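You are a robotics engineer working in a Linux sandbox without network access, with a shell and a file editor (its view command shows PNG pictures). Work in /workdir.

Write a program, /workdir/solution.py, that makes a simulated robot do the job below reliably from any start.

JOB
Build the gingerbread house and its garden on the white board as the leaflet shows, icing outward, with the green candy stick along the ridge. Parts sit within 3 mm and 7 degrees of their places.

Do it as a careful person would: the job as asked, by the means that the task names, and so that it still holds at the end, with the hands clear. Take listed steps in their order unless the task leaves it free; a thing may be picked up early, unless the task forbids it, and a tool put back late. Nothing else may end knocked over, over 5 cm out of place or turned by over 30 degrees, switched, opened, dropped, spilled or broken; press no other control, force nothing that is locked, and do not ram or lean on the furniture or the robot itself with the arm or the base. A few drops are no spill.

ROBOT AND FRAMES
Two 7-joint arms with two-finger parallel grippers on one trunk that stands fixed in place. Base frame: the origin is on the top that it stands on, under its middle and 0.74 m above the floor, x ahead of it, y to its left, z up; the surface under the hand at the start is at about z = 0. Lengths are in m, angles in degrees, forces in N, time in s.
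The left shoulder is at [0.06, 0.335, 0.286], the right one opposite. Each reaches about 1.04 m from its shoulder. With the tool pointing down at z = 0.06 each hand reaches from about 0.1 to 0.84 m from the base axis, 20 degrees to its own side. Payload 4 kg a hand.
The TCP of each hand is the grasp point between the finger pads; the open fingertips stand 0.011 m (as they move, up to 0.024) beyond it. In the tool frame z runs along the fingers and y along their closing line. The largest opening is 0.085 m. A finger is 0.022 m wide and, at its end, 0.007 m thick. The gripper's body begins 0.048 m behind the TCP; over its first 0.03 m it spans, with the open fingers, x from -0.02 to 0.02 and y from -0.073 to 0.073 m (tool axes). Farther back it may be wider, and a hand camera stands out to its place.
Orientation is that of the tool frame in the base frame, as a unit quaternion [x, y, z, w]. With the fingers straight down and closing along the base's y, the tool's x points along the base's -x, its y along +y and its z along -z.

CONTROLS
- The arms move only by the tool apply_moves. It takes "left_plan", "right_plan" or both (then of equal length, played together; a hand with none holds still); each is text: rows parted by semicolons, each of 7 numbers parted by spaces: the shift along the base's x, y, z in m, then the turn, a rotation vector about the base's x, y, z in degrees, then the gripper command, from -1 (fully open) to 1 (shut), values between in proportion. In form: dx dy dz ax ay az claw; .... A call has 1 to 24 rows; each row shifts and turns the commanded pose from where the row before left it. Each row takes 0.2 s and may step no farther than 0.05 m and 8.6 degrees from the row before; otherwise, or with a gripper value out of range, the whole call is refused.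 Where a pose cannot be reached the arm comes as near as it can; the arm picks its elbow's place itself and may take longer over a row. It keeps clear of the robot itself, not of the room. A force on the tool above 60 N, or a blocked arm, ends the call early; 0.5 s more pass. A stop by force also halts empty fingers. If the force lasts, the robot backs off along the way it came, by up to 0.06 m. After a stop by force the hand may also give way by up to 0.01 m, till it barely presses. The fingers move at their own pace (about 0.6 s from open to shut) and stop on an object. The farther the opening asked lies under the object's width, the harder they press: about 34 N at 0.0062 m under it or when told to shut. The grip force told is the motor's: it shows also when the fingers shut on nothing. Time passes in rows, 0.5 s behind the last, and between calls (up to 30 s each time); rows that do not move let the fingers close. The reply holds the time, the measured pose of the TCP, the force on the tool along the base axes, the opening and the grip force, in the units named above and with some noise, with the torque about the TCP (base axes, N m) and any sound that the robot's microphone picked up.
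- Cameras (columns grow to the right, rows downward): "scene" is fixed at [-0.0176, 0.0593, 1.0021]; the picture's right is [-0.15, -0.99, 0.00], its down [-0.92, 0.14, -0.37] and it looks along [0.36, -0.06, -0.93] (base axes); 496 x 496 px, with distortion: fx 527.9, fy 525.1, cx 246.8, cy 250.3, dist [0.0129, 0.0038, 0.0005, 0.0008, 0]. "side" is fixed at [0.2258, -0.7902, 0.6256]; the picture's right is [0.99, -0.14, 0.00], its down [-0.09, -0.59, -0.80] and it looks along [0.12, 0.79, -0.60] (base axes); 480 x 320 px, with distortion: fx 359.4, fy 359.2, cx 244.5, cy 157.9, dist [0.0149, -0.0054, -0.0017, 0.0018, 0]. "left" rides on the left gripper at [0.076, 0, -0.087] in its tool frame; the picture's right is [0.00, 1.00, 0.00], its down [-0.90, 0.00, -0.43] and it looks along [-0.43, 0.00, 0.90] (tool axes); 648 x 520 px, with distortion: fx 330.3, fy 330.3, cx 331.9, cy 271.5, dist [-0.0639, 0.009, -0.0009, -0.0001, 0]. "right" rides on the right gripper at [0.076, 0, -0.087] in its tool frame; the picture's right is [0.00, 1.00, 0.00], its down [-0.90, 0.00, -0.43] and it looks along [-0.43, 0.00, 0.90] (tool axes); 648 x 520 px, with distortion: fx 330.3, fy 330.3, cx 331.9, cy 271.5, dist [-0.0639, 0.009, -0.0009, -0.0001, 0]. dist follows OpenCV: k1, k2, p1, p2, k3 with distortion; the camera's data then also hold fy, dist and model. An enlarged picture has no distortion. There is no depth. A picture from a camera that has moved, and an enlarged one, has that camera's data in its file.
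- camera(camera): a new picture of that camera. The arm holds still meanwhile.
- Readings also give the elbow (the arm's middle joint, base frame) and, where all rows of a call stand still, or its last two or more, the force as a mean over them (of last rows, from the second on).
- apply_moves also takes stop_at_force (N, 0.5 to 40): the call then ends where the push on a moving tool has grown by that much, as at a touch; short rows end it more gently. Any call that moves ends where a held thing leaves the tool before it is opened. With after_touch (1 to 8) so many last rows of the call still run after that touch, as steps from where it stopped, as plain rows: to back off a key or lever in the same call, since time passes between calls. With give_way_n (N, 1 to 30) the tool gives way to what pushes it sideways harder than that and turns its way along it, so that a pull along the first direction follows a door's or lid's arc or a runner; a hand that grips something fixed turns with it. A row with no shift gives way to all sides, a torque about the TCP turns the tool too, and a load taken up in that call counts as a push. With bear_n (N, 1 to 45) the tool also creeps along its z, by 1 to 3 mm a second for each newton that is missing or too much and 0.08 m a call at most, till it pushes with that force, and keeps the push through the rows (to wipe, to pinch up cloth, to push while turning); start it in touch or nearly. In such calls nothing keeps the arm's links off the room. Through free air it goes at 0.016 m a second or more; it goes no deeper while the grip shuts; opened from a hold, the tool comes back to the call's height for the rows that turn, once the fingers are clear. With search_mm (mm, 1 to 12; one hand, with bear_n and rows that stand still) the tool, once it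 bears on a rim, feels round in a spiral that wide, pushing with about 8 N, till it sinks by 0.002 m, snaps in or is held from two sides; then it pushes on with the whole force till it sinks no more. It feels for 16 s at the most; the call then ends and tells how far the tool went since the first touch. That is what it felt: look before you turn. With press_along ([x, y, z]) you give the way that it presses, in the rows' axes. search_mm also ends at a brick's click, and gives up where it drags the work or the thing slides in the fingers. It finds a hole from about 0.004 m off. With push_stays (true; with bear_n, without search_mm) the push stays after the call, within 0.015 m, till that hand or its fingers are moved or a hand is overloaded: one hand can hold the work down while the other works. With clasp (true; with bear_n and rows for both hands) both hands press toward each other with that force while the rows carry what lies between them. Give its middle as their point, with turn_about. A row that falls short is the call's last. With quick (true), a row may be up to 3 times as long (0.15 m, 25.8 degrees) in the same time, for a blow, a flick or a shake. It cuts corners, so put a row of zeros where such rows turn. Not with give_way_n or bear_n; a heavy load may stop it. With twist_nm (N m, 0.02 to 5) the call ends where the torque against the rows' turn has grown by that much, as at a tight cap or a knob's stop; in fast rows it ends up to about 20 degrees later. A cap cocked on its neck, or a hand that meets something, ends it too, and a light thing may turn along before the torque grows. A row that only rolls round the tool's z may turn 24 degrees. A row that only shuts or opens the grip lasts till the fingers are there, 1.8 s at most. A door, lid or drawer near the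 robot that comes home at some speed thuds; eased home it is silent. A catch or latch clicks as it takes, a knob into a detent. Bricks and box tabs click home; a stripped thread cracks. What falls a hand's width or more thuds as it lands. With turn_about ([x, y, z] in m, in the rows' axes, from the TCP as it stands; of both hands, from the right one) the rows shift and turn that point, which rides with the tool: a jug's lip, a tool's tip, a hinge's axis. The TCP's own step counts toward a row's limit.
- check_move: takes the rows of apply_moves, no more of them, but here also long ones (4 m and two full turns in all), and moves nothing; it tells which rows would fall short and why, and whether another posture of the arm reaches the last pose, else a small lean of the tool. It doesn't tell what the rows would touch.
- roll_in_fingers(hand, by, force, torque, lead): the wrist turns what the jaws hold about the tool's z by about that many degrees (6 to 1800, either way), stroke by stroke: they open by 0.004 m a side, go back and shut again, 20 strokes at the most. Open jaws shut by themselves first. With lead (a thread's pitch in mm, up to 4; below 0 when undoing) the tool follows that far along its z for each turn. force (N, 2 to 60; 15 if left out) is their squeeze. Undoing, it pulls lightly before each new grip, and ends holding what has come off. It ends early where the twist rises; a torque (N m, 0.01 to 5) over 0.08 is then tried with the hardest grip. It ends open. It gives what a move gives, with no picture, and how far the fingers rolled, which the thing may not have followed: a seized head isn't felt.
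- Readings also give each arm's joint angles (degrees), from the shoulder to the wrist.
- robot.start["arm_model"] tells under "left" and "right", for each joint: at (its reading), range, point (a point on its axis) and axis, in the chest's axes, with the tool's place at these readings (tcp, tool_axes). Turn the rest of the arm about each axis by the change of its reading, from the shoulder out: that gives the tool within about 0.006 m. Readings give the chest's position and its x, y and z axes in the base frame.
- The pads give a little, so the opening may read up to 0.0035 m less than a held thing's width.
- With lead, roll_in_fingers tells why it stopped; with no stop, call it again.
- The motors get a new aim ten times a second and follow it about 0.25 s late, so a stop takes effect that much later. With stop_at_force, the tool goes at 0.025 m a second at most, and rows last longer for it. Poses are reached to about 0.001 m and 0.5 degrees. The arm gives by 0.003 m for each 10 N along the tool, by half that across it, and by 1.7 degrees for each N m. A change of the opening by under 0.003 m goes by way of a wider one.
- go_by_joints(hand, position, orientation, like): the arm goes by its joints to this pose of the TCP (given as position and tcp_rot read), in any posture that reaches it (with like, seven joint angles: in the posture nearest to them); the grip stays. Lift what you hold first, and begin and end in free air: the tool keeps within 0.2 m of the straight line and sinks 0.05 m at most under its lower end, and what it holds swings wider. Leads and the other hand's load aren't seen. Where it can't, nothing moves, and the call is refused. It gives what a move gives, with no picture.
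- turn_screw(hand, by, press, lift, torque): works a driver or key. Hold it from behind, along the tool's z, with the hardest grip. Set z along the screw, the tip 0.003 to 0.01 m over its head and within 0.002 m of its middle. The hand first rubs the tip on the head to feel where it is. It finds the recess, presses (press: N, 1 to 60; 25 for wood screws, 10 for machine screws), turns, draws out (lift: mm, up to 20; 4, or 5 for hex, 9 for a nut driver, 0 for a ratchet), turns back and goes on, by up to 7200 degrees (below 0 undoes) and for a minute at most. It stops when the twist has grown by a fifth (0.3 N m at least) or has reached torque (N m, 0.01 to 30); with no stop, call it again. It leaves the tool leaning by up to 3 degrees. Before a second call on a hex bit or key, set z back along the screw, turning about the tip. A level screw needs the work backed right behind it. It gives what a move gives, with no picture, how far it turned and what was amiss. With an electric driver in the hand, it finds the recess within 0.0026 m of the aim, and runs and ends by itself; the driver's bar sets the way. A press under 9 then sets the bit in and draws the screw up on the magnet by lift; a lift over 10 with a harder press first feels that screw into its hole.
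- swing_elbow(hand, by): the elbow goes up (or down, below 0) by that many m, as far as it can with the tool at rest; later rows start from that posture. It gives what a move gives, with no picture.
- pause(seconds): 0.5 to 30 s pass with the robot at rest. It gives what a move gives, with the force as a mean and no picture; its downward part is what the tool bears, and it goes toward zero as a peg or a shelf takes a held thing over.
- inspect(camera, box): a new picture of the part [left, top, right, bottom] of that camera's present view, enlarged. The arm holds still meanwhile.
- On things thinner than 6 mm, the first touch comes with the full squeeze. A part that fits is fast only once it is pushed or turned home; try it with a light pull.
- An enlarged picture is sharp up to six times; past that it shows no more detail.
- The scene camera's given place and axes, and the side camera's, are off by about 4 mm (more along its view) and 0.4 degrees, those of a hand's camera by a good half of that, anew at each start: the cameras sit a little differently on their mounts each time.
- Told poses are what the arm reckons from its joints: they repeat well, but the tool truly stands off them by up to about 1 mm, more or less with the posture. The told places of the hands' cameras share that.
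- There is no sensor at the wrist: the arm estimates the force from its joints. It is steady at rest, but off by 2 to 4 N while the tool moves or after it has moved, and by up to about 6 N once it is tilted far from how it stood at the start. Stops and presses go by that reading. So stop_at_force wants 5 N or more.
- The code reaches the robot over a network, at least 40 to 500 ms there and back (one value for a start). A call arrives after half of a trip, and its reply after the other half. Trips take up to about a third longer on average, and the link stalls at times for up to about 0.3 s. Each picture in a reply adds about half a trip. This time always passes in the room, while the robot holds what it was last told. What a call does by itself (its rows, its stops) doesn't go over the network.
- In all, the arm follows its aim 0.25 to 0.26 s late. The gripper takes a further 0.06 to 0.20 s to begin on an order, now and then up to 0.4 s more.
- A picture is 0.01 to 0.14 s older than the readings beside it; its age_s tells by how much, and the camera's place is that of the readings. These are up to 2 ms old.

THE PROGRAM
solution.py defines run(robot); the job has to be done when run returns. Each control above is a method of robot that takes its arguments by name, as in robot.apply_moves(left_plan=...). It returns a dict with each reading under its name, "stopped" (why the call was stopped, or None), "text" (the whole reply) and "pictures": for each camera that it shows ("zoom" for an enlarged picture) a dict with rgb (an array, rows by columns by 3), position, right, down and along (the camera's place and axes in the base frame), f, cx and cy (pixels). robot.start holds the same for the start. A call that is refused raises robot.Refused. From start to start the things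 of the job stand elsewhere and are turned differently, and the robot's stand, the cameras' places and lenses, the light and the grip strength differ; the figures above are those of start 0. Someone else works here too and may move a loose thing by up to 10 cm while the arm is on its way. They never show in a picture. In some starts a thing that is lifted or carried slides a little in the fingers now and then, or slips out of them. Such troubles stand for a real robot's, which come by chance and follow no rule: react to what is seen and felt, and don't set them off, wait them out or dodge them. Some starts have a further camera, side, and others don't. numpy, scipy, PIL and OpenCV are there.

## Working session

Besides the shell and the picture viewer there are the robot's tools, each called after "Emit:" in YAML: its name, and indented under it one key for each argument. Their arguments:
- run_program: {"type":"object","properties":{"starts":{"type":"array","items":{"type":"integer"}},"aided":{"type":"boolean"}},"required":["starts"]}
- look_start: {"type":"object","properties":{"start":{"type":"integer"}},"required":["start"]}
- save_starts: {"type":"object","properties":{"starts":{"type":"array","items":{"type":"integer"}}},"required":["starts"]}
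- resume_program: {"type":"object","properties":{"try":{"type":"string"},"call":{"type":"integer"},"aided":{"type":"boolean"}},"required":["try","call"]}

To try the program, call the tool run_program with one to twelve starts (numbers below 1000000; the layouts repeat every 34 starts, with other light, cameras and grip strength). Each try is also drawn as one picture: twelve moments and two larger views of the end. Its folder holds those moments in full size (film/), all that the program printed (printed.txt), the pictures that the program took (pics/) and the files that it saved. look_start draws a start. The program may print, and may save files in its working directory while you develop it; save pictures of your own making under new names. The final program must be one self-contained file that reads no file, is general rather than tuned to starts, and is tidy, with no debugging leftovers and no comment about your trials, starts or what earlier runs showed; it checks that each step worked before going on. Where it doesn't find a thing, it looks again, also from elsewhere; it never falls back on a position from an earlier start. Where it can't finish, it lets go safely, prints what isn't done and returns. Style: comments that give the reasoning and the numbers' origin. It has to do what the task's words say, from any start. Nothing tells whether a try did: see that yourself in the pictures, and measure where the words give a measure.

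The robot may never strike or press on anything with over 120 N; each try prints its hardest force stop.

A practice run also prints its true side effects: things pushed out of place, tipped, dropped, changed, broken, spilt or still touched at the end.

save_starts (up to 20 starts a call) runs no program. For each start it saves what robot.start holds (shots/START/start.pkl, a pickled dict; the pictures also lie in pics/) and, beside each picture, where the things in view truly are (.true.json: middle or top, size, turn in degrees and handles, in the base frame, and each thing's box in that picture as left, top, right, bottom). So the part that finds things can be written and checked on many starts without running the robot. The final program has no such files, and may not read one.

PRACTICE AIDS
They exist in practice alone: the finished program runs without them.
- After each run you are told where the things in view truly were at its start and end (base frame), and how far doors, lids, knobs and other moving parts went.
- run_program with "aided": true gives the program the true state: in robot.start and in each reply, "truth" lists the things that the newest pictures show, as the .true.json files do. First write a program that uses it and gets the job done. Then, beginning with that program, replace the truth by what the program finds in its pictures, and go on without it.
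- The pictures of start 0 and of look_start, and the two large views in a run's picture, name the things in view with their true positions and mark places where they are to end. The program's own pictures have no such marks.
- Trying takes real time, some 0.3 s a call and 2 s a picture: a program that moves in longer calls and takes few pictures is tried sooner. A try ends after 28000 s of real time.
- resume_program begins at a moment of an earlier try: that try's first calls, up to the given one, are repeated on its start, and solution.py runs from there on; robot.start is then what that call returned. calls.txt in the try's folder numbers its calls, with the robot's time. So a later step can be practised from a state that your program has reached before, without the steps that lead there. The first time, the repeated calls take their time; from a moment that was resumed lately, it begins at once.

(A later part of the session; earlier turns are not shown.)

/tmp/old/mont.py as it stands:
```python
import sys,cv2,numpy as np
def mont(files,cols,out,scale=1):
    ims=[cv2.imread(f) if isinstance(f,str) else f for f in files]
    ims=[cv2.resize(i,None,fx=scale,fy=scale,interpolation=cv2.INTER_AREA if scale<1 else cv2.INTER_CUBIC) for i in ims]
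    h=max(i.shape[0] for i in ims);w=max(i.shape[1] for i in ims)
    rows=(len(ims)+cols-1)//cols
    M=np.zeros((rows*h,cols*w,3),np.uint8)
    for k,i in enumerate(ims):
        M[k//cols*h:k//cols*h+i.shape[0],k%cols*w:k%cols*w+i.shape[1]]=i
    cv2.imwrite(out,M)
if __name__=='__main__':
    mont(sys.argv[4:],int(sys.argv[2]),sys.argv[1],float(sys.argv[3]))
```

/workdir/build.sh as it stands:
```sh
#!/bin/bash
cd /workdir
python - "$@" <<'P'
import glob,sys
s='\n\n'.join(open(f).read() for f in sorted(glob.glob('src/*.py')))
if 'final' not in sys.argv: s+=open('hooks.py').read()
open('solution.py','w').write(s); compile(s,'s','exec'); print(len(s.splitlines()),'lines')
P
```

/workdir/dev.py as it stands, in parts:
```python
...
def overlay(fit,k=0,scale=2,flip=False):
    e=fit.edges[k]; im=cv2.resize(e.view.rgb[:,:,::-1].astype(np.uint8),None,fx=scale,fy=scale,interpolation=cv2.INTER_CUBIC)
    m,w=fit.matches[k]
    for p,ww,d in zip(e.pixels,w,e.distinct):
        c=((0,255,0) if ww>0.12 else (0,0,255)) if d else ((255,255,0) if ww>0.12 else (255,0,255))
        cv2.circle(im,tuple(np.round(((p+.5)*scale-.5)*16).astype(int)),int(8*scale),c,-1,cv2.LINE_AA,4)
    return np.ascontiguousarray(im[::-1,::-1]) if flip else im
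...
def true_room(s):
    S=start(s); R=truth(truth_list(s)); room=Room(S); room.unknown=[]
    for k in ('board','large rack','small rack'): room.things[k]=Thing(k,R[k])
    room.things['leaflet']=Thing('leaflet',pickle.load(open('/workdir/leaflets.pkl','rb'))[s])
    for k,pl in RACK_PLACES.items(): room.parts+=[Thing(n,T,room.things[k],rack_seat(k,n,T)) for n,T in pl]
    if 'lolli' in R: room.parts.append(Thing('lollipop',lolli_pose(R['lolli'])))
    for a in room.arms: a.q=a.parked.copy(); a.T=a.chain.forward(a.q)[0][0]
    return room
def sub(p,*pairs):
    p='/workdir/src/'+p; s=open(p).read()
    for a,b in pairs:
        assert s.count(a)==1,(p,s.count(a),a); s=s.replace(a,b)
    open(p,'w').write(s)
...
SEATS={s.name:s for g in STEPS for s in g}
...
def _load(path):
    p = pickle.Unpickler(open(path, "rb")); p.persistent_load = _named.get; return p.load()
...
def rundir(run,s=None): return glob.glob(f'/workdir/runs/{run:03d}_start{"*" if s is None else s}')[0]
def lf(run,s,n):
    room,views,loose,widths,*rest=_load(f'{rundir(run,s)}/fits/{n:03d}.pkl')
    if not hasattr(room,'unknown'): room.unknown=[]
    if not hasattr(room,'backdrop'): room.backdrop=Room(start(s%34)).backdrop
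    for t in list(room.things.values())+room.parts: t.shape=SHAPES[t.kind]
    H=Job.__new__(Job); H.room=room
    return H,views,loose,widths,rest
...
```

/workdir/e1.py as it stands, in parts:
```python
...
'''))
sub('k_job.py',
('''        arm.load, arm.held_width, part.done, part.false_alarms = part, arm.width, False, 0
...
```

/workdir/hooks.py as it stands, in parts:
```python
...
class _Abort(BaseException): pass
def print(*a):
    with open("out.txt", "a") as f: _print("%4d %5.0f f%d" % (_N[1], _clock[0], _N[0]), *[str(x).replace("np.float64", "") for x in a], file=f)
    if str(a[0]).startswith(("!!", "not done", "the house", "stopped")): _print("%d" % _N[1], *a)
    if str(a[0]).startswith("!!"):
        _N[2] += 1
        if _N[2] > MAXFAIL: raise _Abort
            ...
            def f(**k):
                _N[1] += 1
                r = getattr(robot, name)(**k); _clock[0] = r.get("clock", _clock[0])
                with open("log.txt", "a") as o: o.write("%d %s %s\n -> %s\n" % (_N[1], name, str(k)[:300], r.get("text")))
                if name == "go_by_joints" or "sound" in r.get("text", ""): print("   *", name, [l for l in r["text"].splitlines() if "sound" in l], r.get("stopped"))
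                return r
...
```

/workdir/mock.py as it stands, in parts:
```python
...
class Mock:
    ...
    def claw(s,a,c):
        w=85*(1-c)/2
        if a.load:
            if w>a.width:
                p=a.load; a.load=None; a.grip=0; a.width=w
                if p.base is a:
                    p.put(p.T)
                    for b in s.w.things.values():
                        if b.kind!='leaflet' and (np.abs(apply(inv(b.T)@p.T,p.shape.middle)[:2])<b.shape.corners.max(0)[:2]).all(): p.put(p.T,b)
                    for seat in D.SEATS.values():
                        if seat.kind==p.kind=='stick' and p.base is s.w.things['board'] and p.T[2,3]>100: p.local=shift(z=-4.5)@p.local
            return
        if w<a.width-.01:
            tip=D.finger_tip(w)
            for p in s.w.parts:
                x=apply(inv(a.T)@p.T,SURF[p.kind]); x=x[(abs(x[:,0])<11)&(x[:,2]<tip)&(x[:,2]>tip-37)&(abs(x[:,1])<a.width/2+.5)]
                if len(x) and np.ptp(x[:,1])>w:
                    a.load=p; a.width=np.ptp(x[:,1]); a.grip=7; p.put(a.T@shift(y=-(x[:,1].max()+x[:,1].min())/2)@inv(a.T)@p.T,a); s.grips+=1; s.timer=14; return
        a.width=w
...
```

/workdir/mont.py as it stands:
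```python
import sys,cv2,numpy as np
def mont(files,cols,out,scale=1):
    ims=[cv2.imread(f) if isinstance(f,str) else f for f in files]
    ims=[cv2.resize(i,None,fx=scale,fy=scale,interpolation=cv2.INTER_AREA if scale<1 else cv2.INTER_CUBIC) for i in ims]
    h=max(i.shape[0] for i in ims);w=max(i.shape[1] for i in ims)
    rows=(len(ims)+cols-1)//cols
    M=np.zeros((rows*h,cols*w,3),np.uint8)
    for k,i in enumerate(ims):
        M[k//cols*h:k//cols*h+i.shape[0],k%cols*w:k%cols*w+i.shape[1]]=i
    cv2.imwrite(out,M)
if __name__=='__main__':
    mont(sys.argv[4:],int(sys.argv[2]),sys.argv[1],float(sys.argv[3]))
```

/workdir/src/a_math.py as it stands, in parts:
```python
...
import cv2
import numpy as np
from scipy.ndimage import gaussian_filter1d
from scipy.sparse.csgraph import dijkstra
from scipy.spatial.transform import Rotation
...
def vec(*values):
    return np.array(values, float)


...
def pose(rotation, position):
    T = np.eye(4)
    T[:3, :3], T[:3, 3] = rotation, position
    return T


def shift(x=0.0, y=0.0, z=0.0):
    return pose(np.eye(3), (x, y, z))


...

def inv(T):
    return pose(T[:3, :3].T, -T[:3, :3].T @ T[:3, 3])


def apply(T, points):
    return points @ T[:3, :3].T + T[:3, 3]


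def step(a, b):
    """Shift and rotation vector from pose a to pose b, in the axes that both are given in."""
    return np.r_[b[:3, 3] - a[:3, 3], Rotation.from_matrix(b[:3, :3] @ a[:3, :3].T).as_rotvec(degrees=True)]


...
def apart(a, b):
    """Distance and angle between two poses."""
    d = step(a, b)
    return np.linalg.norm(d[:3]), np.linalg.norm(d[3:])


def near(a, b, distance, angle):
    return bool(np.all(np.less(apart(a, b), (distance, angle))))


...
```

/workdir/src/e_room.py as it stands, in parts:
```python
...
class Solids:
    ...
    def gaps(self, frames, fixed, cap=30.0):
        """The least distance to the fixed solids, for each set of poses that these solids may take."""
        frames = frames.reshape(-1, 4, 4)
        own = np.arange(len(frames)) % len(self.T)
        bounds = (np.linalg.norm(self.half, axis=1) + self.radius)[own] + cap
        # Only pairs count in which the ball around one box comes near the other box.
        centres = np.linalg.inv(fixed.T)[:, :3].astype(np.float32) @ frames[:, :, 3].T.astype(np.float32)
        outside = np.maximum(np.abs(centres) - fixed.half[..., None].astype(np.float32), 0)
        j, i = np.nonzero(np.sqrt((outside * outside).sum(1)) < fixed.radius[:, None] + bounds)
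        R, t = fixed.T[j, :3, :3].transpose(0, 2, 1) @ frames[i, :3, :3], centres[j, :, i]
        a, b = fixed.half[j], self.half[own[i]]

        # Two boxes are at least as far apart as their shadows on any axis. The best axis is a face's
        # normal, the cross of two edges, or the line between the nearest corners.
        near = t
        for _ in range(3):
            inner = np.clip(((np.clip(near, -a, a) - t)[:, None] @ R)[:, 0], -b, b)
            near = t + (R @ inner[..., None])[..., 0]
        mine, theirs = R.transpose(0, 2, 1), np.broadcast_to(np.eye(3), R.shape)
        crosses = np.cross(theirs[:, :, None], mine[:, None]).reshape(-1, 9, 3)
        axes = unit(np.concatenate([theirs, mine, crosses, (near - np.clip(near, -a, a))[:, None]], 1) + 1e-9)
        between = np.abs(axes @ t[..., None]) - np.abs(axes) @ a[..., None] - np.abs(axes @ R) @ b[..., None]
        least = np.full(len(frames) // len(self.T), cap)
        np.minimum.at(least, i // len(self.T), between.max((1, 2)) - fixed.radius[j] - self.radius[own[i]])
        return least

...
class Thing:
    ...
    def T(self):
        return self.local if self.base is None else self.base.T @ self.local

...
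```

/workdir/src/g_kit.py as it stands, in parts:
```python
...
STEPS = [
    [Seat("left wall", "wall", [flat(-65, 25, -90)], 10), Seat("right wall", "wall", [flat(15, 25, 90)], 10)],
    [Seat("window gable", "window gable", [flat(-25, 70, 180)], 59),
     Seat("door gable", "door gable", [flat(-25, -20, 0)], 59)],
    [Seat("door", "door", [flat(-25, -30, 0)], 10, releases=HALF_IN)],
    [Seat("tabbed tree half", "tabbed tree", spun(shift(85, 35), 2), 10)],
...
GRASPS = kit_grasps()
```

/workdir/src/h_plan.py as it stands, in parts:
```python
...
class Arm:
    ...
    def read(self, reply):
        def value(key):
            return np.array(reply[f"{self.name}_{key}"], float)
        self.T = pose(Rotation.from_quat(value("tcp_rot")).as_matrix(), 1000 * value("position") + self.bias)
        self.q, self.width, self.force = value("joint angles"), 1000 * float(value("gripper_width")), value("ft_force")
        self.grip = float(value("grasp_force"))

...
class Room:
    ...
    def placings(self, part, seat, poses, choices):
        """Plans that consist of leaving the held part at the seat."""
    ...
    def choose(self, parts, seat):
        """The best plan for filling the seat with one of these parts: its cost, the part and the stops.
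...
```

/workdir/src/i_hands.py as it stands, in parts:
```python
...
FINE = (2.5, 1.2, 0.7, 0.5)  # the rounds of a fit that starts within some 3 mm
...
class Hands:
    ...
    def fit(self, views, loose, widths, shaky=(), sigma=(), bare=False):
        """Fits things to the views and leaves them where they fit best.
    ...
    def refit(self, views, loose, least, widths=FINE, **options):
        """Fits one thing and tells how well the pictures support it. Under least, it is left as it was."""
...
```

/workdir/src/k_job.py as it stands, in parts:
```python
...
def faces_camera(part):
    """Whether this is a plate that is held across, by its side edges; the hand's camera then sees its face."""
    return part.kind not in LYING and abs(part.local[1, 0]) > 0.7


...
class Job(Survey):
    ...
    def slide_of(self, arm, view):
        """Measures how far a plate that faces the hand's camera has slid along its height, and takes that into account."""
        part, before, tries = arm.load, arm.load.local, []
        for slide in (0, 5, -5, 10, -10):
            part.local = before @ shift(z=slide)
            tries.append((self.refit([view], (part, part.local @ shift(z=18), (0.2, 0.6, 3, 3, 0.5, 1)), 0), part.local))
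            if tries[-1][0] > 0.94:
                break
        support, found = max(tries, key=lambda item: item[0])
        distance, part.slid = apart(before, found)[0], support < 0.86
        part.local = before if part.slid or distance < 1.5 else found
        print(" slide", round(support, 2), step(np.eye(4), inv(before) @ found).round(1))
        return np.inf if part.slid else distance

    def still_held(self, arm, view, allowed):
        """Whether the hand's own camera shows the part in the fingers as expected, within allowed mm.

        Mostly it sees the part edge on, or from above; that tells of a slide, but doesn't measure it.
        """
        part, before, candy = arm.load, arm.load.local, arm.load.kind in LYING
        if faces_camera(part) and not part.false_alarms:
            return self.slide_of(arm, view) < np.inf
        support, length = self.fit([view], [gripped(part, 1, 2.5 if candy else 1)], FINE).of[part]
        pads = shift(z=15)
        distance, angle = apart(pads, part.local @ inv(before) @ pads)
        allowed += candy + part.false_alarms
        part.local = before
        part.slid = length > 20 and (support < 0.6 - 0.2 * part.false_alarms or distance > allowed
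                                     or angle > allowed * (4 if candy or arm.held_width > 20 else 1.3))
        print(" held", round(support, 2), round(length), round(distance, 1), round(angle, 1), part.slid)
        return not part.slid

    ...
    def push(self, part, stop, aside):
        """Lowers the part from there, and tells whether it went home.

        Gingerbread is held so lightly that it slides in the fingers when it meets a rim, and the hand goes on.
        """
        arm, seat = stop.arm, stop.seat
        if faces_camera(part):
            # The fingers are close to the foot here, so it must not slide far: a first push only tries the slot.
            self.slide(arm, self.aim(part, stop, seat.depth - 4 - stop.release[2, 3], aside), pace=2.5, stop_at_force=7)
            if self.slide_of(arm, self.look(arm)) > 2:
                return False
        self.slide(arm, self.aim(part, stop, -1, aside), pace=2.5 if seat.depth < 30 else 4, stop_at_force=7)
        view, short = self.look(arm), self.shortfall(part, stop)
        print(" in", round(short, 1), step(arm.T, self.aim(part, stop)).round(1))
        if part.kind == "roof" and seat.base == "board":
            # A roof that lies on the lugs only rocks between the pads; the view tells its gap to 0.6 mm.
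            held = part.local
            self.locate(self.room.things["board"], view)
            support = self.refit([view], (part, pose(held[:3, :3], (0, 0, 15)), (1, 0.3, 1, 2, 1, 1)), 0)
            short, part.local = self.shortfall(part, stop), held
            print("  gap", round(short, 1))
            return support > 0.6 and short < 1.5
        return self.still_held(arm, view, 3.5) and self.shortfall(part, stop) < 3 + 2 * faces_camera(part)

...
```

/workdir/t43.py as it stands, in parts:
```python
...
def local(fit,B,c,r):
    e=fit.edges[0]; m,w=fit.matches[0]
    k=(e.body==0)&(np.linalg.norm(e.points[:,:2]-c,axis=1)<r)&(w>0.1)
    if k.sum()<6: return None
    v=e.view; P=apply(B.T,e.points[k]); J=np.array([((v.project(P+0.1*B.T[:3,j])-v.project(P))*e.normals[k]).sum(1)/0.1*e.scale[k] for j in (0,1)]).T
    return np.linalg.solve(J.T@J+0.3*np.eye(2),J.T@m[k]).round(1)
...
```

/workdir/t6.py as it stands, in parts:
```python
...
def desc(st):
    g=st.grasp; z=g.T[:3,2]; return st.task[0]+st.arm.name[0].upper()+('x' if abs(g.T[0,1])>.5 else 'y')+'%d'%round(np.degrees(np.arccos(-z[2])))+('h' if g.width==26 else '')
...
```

```bash
cd /workdir && export OMP_NUM_THREADS=1 && cat > t65.py <<'P'
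from dev import *
from t6 import desc,virtual
def summ(st):
    d={}
    for x in st:
        k=desc(x)+'c%+d'%np.sign(x.grasp.T[1,0]); d[k]=min(d.get(k,9),round(float(x.cost),1))
    return d
for s in map(int,sys.argv[1:]):
    room=true_room(s)
    for g in STEPS[:2]:
        for seat in g:
            p=next(p for p in room.parts if p.kind==seat.kind and not p.done); p.local,p.base,p.done,p.seat=seat.poses[0],room.things['board'],True,seat
    p=next(p for p in room.parts if p.kind=='door'); seat=SEATS['door']
    print(s,summ([st[0] for c,st in room.placings(p,seat,seat.poses,GRASPS['door'])]))
    c,part,stops=room.choose([p],seat); print('   ',round(c,1),[desc(x)+'c%+d'%np.sign(x.grasp.T[1,0])+(' up' if x.release is not None and x.release[2,3] else '') for x in stops])
P
python t65.py 20 18 4 13 25 28 9 24 0
```

```text
20 {'lLx15c+1': 1.4, 'lLx17c+1': 1.4, 'lLx22c+1': 1.4, 'lRx15c+1': 1.4, 'lRx17c+1': 1.4, 'lRx22c+1': 1.4, 'lLx30c+1': 0.8, 'lRx30c+1': 1.8}
    7.0 ['tLy15c+1', 'lLy15c+1', 'tLx15c+1', 'lLx15c+1']
18 {'lLx15c-1': 1.4, 'lLx15c+1': 1.6, 'lLx17c-1': 1.4, 'lLx17c+1': 1.6, 'lLx22c-1': 1.4, 'lLx22c+1': 1.6, 'lLx30c-1': 1.1, 'lLx30c+1': 1.2, 'lRx15c-1': 3.6, 'lRx15c+1': 3.6, 'lRx17c-1': 3.3, 'lRx17c+1': 3.3, 'lRx22c-1': 2.9, 'lRx22c+1': 2.9, 'lRx30c-1': 1.4, 'lRx30c+1': 1.5}
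    9.6 ['tRx45c-1', 'lRx45c-1', 'tLx15c-1', 'lLx15c-1']
4 {'lLx15c-1': 1.4, 'lLx15c+1': 1.4, 'lLx17c-1': 1.4, 'lLx17c+1': 1.4, 'lLx22c-1': 1.4, 'lLx22c+1': 1.4, 'lLx30c-1': 0.6, 'lLx30c+1': 0.6, 'lRx15c-1': 1.8, 'lRx15c+1': 1.8, 'lRx17c-1': 2.0, 'lRx17c+1': 2.0, 'lRx22c-1': 2.3, 'lRx22c+1': 2.3, 'lRx30c-1': 2.2, 'lRx30c+1': 2.2}
    7.8 ['tLx15c+1', 'lLx15c+1', 'tRx15c-1', 'lRx15c-1']
13 {'lLx15c-1': 1.4, 'lLx15c+1': 1.4, 'lLx17c-1': 1.4, 'lLx17c+1': 1.4, 'lLx22c-1': 1.4, 'lLx22c+1': 1.4, 'lLx30c-1': 0.7, 'lLx30c+1': 0.7, 'lRx15c-1': 1.4, 'lRx15c+1': 1.4, 'lRx17c-1': 1.4, 'lRx17c+1': 1.4, 'lRx22c-1': 1.4, 'lRx22c+1': 1.4, 'lRx30c-1': 0.6, 'lRx30c+1': 0.6}
    7.5 ['tRy30c+1', 'lRy30c+1', 'tLx15c-1', 'lLx15c-1']
25 {'lLx15c-1': 1.4, 'lLx15c+1': 1.5, 'lLx17c-1': 1.4, 'lLx17c+1': 1.5, 'lLx22c-1': 1.4, 'lLx22c+1': 1.5, 'lLx30c-1': 0.6, 'lLx30c+1': 0.8}
    7.2 ['tLx15c+1', 'lLx15c+1', 'tLx30c-1', 'lLx30c-1']
28 {'lLx15c-1': 1.4, 'lLx15c+1': 1.4, 'lLx17c-1': 1.4, 'lLx17c+1': 1.4, 'lLx22c-1': 1.4, 'lLx22c+1': 1.4, 'lLx30c-1': 0.6, 'lLx30c+1': 0.6, 'lRx15c-1': 2.6, 'lRx15c+1': 2.6, 'lRx17c-1': 2.8, 'lRx17c+1': 2.8, 'lRx22c-1': 3.2, 'lRx22c+1': 3.2, 'lRx30c-1': 2.9, 'lRx30c+1': 2.9}
    7.4 ['tLy30c+0', 'lLy30c+0', 'tLx30c-1', 'lLx30c-1']
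9 {'lLx15c-1': 3.2, 'lLx15c+1': 3.2, 'lLx17c-1': 3.6, 'lLx17c+1': 3.6, 'lRx15c-1': 1.4, 'lRx15c+1': 1.4, 'lRx17c-1': 1.4, 'lRx17c+1': 1.4, 'lRx22c-1': 1.4, 'lRx22c+1': 1.4, 'lRx30c-1': 0.6, 'lRx30c+1': 0.6}
    5.3 ['tLx15c-1', 'lLx15c-1']
24 {'lLx15c-1': 1.4, 'lLx15c+1': 1.4, 'lLx17c-1': 1.4, 'lLx17c+1': 1.4, 'lLx22c-1': 1.4, 'lLx22c+1': 1.4}
    6.6 ['tRy30c+1', 'lRy30c+1', 'tLx15c-1', 'lLx15c-1']
0 {'lLx15c-1': 1.4, 'lLx15c+1': 1.4, 'lLx17c-1': 1.4, 'lLx17c+1': 1.4, 'lLx22c+1': 1.4, 'lLx30c+1': 0.6, 'lRx15c-1': 1.4, 'lRx15c+1': 1.4, 'lRx17c-1': 1.4, 'lRx17c+1': 1.4, 'lRx22c+1': 1.4, 'lRx30c+1': 0.6}
    2.9 ['tLx15c-1', 'lLx15c-1']
```

```bash
cd /workdir && export OMP_NUM_THREADS=1 && python - <<'P'
from dev import sub
sub('k_job.py',
('''            tries.append((self.refit([view], (part, part.local @ shift(z=18), (0.2, 0.6, 3, 3, 0.5, 1)), 0), part.local))
            if tries[-1][0] > 0.94:
                break
        support, found = max(tries, key=lambda item: item[0])
        distance, part.slid = apart(before, found)[0], support < 0.86
        part.local = before if part.slid or distance < 1.5 else found
        print(" slide", round(support, 2), step(np.eye(4), inv(before) @ found).round(1))
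''','''            support, length = self.fit([view], [(part, part.local @ shift(z=18), (0.2, 0.6, 3, 3, 0.5, 1))], FINE).of[part]
            tries.append((support, part.local) if length > 50 or slide else (1, before))  # the gable may hide it
            if tries[-1][0] > 0.94:
                break
        support, found = max(tries, key=lambda item: item[0])
        distance, part.slid = apart(before, found)[0], support < 0.86 - 0.15 * part.false_alarms
        part.local = before if part.slid or distance < 1.5 else found
        print(" slide", round(support, 2), round(length), step(np.eye(4), inv(before) @ found).round(1))
'''),
('''        if faces_camera(part) and not part.false_alarms:''','''        if faces_camera(part):'''))
s=open('mock.py').read()
s=s.replace("""p.local=shift(z=-4.5)@p.local
""","""p.local=shift(z=-4.5)@p.local
                        elif seat.kind==p.kind and p.base is s.w.things['board'] and D.near(p.local,seat.releases[-1]@seat.poses[0],3,3): p.local=seat.poses[0]
""")
open('mock.py','w').write(s)
P
./build.sh; (timeout 550 python mock.py 1 > o1.txt 2>&1 &); timeout 550 python mock.py 20 slide:5 2>&1 | tail; sleep 5; cat o1.txt
```

```text
2342 lines
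mock: collision left -65.9 at 651
mock: collision left -65.4 at 652
mock: collision left -65.1 at 654
mock: collision left -64.1 at 655
mock: collision left -62.6 at 657
398 !! lollipop: no arm finds a place to look from
mock: collision left -62.5 at 658
400 !! lollipop: no free way for the left arm
400 not done: lollipop
mock 20 clock 659 bad [('candy stick', np.float64(3.5))]
mock: collision left -6.7 at 421
mock: collision left -2.5 at 614
390 the house and its garden are built
mock 1 clock 649 bad [('door', np.float64(2.5))]
```

```bash
cd /workdir && grep -v "refit [bls]" runs/999_start20/out.txt | tail -22 | cut -c1-200; echo; grep -v "refit [bls]" runs/999_start1/out.txt | awk '$2>400 && $2<425 || $2>590 && $2<620' | cut -c1-170
```

```text
 373   619 f147 plan lollipop 2.3 [('leave', 'left', 'lollipop')] 5 [-0.87  0.   -0.5 ] [-2.  0. 37.]
 380   631 f148  at [-0. -0. -0.  0.  0.  0.]
 381   632 f148  grip 5 0 4.9 7.0
 386   637 f149   fingers [  0.99 229.44]
 386   637 f152  measured [-0.3 -0.   0.7 -0.   0.2 -0. ]
 386   637 f152 plan lollipop 1.5 [('leave', 'left', 'lollipop')] 4.896148948607154 [-0.86 -0.   -0.5 ] [-2.  0. 37.]
 390   648 f155  held 1.0 97 1.0 2.2 False
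 393   652 f155   line [0 0 0] [-0.2 -0.1  0.1]
 395   655 f155  in -1.2 [-0.  0.  1. -0. -0. -0.]
 395   655 f156  held 1.0 103 0.1 0.1 False
 398   657 f158  verify 1 [ -8.4  -0.3  -0.7   0.4 -11.4   0. ]
 398   657 f158 no free way for the left arm
 398   657 f158 no free way for the left arm
 398   657 f158 no free way for the left arm
 398   657 f158 no free way for the left arm
 398   657 f158 no free way for the left arm
 398   657 f158 no free way for the left arm
 398   657 f158 !! lollipop: no arm finds a place to look from
 400   659 f158 !! lollipop: no free way for the left arm
 400   659 f158 clearing the left hand: no free way for the left arm
 400   659 f158 not done: lollipop
 400   659 f158 real 113 cpu 111

 233   401 f92   refit roof 1.0 269 [ 0.1 -0.  -0.1 -0.1  0.  -0. ]
 235   406 f92  at [ 0. -0.  0. -0. -0.  0.]
 236   406 f92  grip 6.6 6.2 6.7 7.0
 240   413 f94  held 1.0 144 0.3 0.1 False
 243   417 f94   line [0 0 0] [ 0. -0.  0.]
 245   419 f94  in -1.0 [-0.2  0.7  0.7  0.   0.  -0. ]
 245   419 f96   refit roof 1.0 143 [-0.1  0.1 -0.2 -0.1 -0.  -0. ]
 245   419 f96   gap -1.1
 248   422 f98   refit roof 1.0 206 [-0.3  0.1  0.1 -0.  -0.   0. ]
 248   422 f98  verify 1 [-0.3  0.1  0.1 -0.  -0.   0. ]
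 248   422 f98  verify 1 [-0.3  0.1  0.1 -0.  -0.   0. ]
 248   422 f98 plan candy stick 1.2 [('leave', 'left', 'candy stick')] 11 [-0.71  0.   -0.71] [ 3.  0. 81.]
 359   592 f142  at [ 0.  0. -0.  0.  0. -0.]
 360   593 f142  grip 5 0 4.9 7.0
 366   601 f143   fingers [  0.99 217.31]
 366   601 f146  measured [-0.3 -0.   0.8 -0.1 -0.  -0.1]
 366   601 f146 plan lollipop 0.4 [('leave', 'left', 'lollipop')] 4.914727664057683 [-0.87 -0.   -0.5 ] [-2.  0. 37.]
 369   606 f149  held 1.0 95 0.9 2.0 False
 372   610 f149   line [0 0 0] [ 0.1  0.  -0. ]
 374   612 f149  in -1.0 [ 0.  0.  1. -0.  0. -0.]
 374   612 f150  held 1.0 102 0.1 0.1 False
 377   615 f152  verify 1 [-1.4  3.2 -0.  -4.3 -1.6  0. ]
 377   615 f152  verify 1 [-1.4  3.2 -0.  -4.3 -1.6  0. ]
```

```bash
cd /workdir && export OMP_NUM_THREADS=1 && grep "f15[678] " runs/999_start20/out.txt | cut -c1-150| head -5; python mont.py /tmp/m.png 2 0.7 runs/999_start20/fits/158.jpg runs/999_start1/fits/152.jpg
```

```text
 395   655 f156  held 1.0 103 0.1 0.1 False
 398   657 f157   refit board 0.98 186 [-3.  -0.5  1.8  0.  -0.3 -0.2]
 398   657 f158   refit lollipop 1.0 111 [ -0.5  -0.    0.2   0.4 -11.4   0. ]
 398   657 f158  verify 1 [ -8.4  -0.3  -0.7   0.4 -11.4   0. ]
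 398   657 f158 no free way for the left arm
```

View /tmp/m.png

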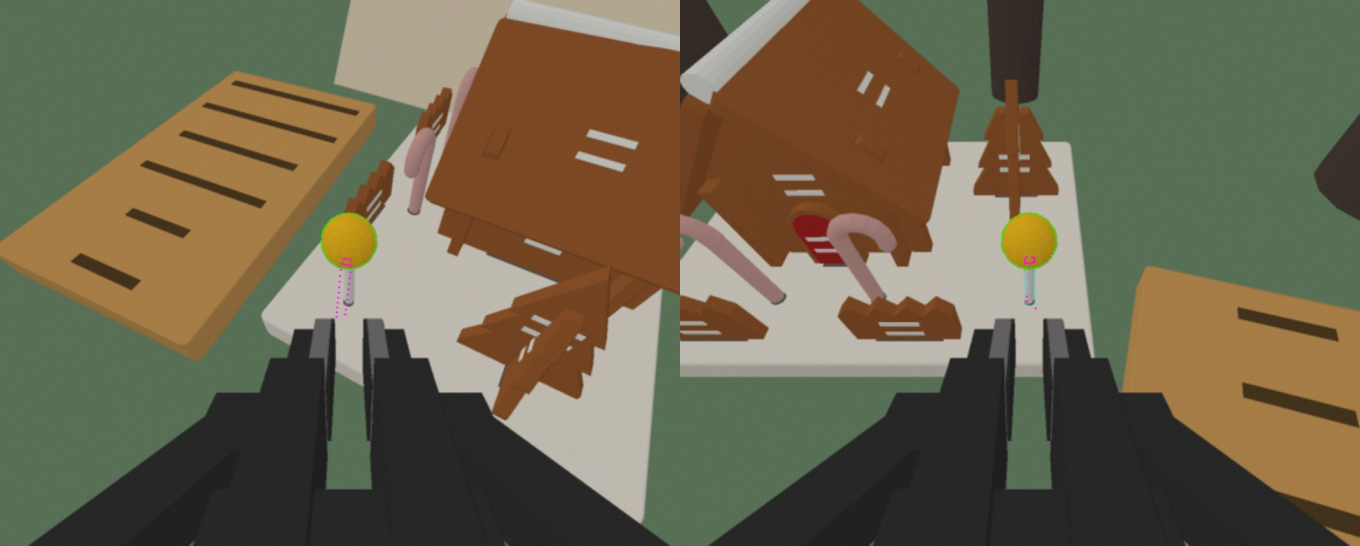

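```bash
cd /workdir && export OMP_NUM_THREADS=1 && grep -E "refit (board|small|large)" runs/999_start20/out.txt | tail -12 | cut -c1-150; python mont.py /tmp/m.png 2 0.7 runs/999_start20/fits/153.jpg runs/999_start20/fits/157.jpg
```

```text
 336   560 f131   refit small rack 1.0 1175 [-0. -0.  0.  0. -0. -0.]
 344   575 f133   refit board 1.0 530 [-0.2 -0.1 -0.2 -0.1  0.2 -0.2]
 344   575 f134   refit board 1.0 507 [ 0.1  0.2  0.4 -0.1  0.  -0. ]
 352   584 f137   refit board 1.0 590 [-0.2 -0.1 -0.5  0.1  0.  -0. ]
 357   593 f139   refit small rack 1.0 1131 [ 0.1 -0.5  0.2  0.2  0.   0. ]
 357   593 f140   refit small rack 1.0 1132 [ 0.  -0.  -0.   0.1  0.   0. ]
 365   610 f142   refit board 1.0 550 [-0.2 -0.2 -0.2 -0.  -0.   0. ]
 365   610 f143   refit board 1.0 551 [ 0.1  0.2  0.4 -0.   0.   0. ]
 373   619 f146   refit board 1.0 588 [-0.1  0.3  0.2  0.1 -0.  -0.1]
 390   648 f153   refit board 1.0 182 [-0.4 -0.3 -0.6  0.1 -0.1 -0. ]
 390   648 f154   refit board 1.0 166 [-0.8  0.2  0.9  0.  -0.1  0. ]
 398   657 f157   refit board 0.98 186 [-3.  -0.5  1.8  0.  -0.3 -0.2]
```

View /tmp/m.png

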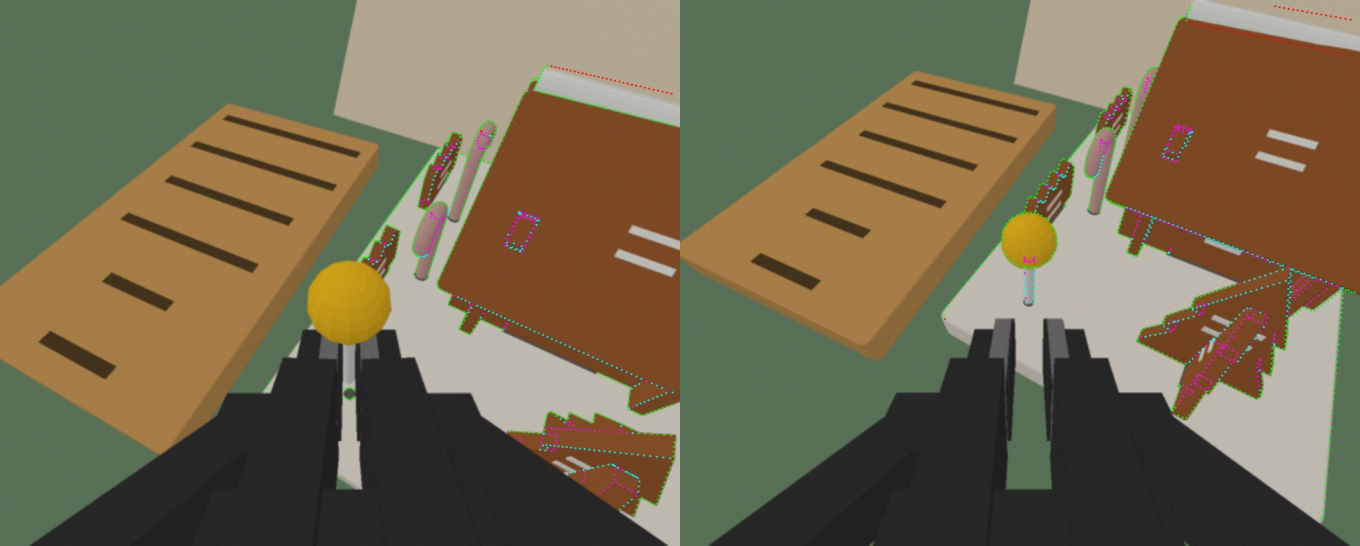

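```bash
cd /workdir && export OMP_NUM_THREADS=1 && cat > t66.py <<'P'
from dev import *
H,views,loose,widths,rest=lf(999,20,158); p=loose[0][0]; b=p.local; v=views[0]
print(p.local, loose[0][2], widths)
print(apply(inv(v.T)@p.T,vec((0,0,67),(0,0,15))))
ims=[]
for w in ((2.5,),(2.5,1.2),FINE):
    p.local=b; f=H.fit(views,loose,w); print(f.x,f.of[p],apply(inv(v.T)@p.T,vec((0,0,67),(0,0,15)))); ims.append(overlay(f,0,4)[760:1260,1130:1530])
mont(ims,3,'/tmp/m.png',1)
P
python t66.py
```

```text
[[  0.86  -0.5    0.    94.75]
 [  0.5    0.87  -0.   -59.94]
 [  0.    -0.     1.   -14.98]
 [  0.     0.     0.     1.  ]] (0.4, 0.4, 0.2, 2.0, 2.0, 0.0) (2.5, 1.2, 0.7, 0.5)
[[ -6.16 -11.2  149.77]
 [ -5.83  17.51 192.43]]
[-0.13 -0.04  0.02 -2.56 -4.07 -0.  ] (np.float64(0.14623206219168183), np.float64(92.22416714748314)) [[ -3.38 -14.83 152.55]
 [ -5.24  16.61 193.09]]
[-0.28  0.11  0.03 -4.   -8.02  0.  ] (np.float64(0.4141467051860238), np.float64(110.24190246163708)) [[ -1.68 -18.19 155.51]
 [ -4.74  15.76 193.81]]
[ -0.47   0.24   0.16  -5.33 -10.07   0.  ] (np.float64(1.0), np.float64(111.14054236403221)) [[ -0.1  -19.96 157.15]
 [ -4.29  15.2  194.17]]
```

View /tmp/m.png

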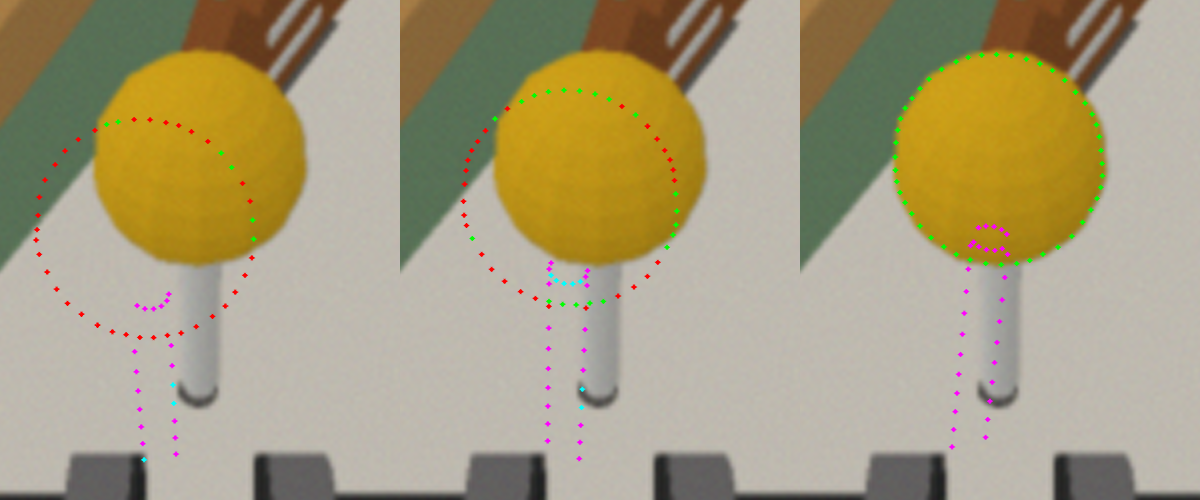

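```bash
cd /workdir && export OMP_NUM_THREADS=1 && cat > t67.py <<'P'
from dev import *
for run,s in [(999,20)]+[(30,s) for s in (102,108,111,112,113,115,116)]:
    fs=sorted(glob.glob(f'{rundir(run,s)}/fits/*.pkl')); out=[]
    for f in fs[-1:-50:-12]:
        room=_load(f)[0] if 0 else __import__('dev')._load(f)[0]
        out.append('%s: '%f[-7:-4]+' '.join('%.0e'%np.abs(t.local[:3,:3].T@t.local[:3,:3]-np.eye(3)).max() for t in list(room.things.values())[:3]))
    print(s,' | '.join(out))
P
python t67.py
```

```text
20 158: 2e-02 2e-07 5e-07 | 146: 3e-03 2e-07 5e-07 | 134: 1e-04 2e-07 6e-08 | 122: 1e-05 2e-07 7e-10 | 110: 1e-06 2e-07 8e-11
102 142: 2e-03 3e-11 7e-11 | 130: 8e-06 3e-11 7e-11 | 118: 3e-06 3e-11 7e-11 | 106: 1e-07 3e-11 2e-11 | 094: 3e-08 3e-11 8e-12
108 145: 9e-04 2e-11 1e-10 | 133: 1e-06 2e-11 1e-10 | 121: 4e-07 2e-11 1e-10 | 109: 1e-07 2e-11 3e-11 | 097: 2e-08 2e-11 1e-11
111 155: 5e-03 2e-12 2e-11 | 143: 6e-05 2e-12 2e-11 | 131: 2e-05 2e-12 2e-11 | 119: 2e-06 2e-12 7e-12 | 107: 7e-07 2e-12 7e-13
112 155: 2e-03 2e-12 6e-11 | 143: 3e-04 2e-12 6e-11 | 131: 8e-05 2e-12 2e-11 | 119: 9e-06 2e-12 2e-12 | 107: 1e-06 2e-12 7e-13
113 095: 5e-10 4e-11 3e-13 | 083: 2e-10 1e-11 9e-14 | 071: 2e-11 4e-12 3e-14 | 059: 2e-12 4e-12 1e-14 | 047: 7e-13 5e-13 1e-14
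115 157: 5e-05 6e-11 1e-08 | 145: 6e-07 6e-11 1e-08 | 133: 2e-07 6e-11 4e-09 | 121: 2e-08 6e-11 1e-09 | 109: 7e-09 6e-11 1e-10
116 123: 1e-08 1e-11 1e-09 | 111: 3e-09 4e-12 1e-09 | 099: 4e-10 1e-12 5e-10 | 087: 4e-11 1e-12 2e-10 | 075: 4e-11 1e-12 2e-11
```

```bash
cd /workdir && export OMP_NUM_THREADS=1 && python - <<'P'
from dev import sub
sub('a_math.py',('''def inv(T):
    return pose(T[:3, :3].T, -T[:3, :3].T @ T[:3, 3])


''',''),('import numpy as np\n','import numpy as np\nfrom numpy.linalg import inv\n'))
sub('e_room.py',('np.linalg.inv(fixed.T)','inv(fixed.T)'))
P
./build.sh; (timeout 550 python mock.py 1 > o1.txt 2>&1 &); timeout 550 python mock.py 20 slide:5 2>&1 | tail -4; sleep 5; cat o1.txt; grep verify runs/999_start20/out.txt | tail -4
```

```text
2339 lines
mock: collision left -64.1 at 655
mock: collision left -62.7 at 657
398 the house and its garden are built
mock 20 clock 658 bad [('candy stick', np.float64(3.5))]
mock: collision left -6.7 at 421
mock: collision left -2.6 at 614
394 the house and its garden are built
mock 1 clock 666 bad [('door', np.float64(2.9))]
 373   619 f149  verify 1 [-0.1  0.1  0.  -0.2 -0.2 -0.1]
 373   619 f149  verify 1 [-0.1  0.1  0.  -0.2 -0.2 -0.1]
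 398   658 f160  verify 1 [ 0.3  0.1 -0.   0.1  0.5  0. ]
 398   658 f160  verify 1 [ 0.3  0.1 -0.   0.1  0.5  0. ]
```

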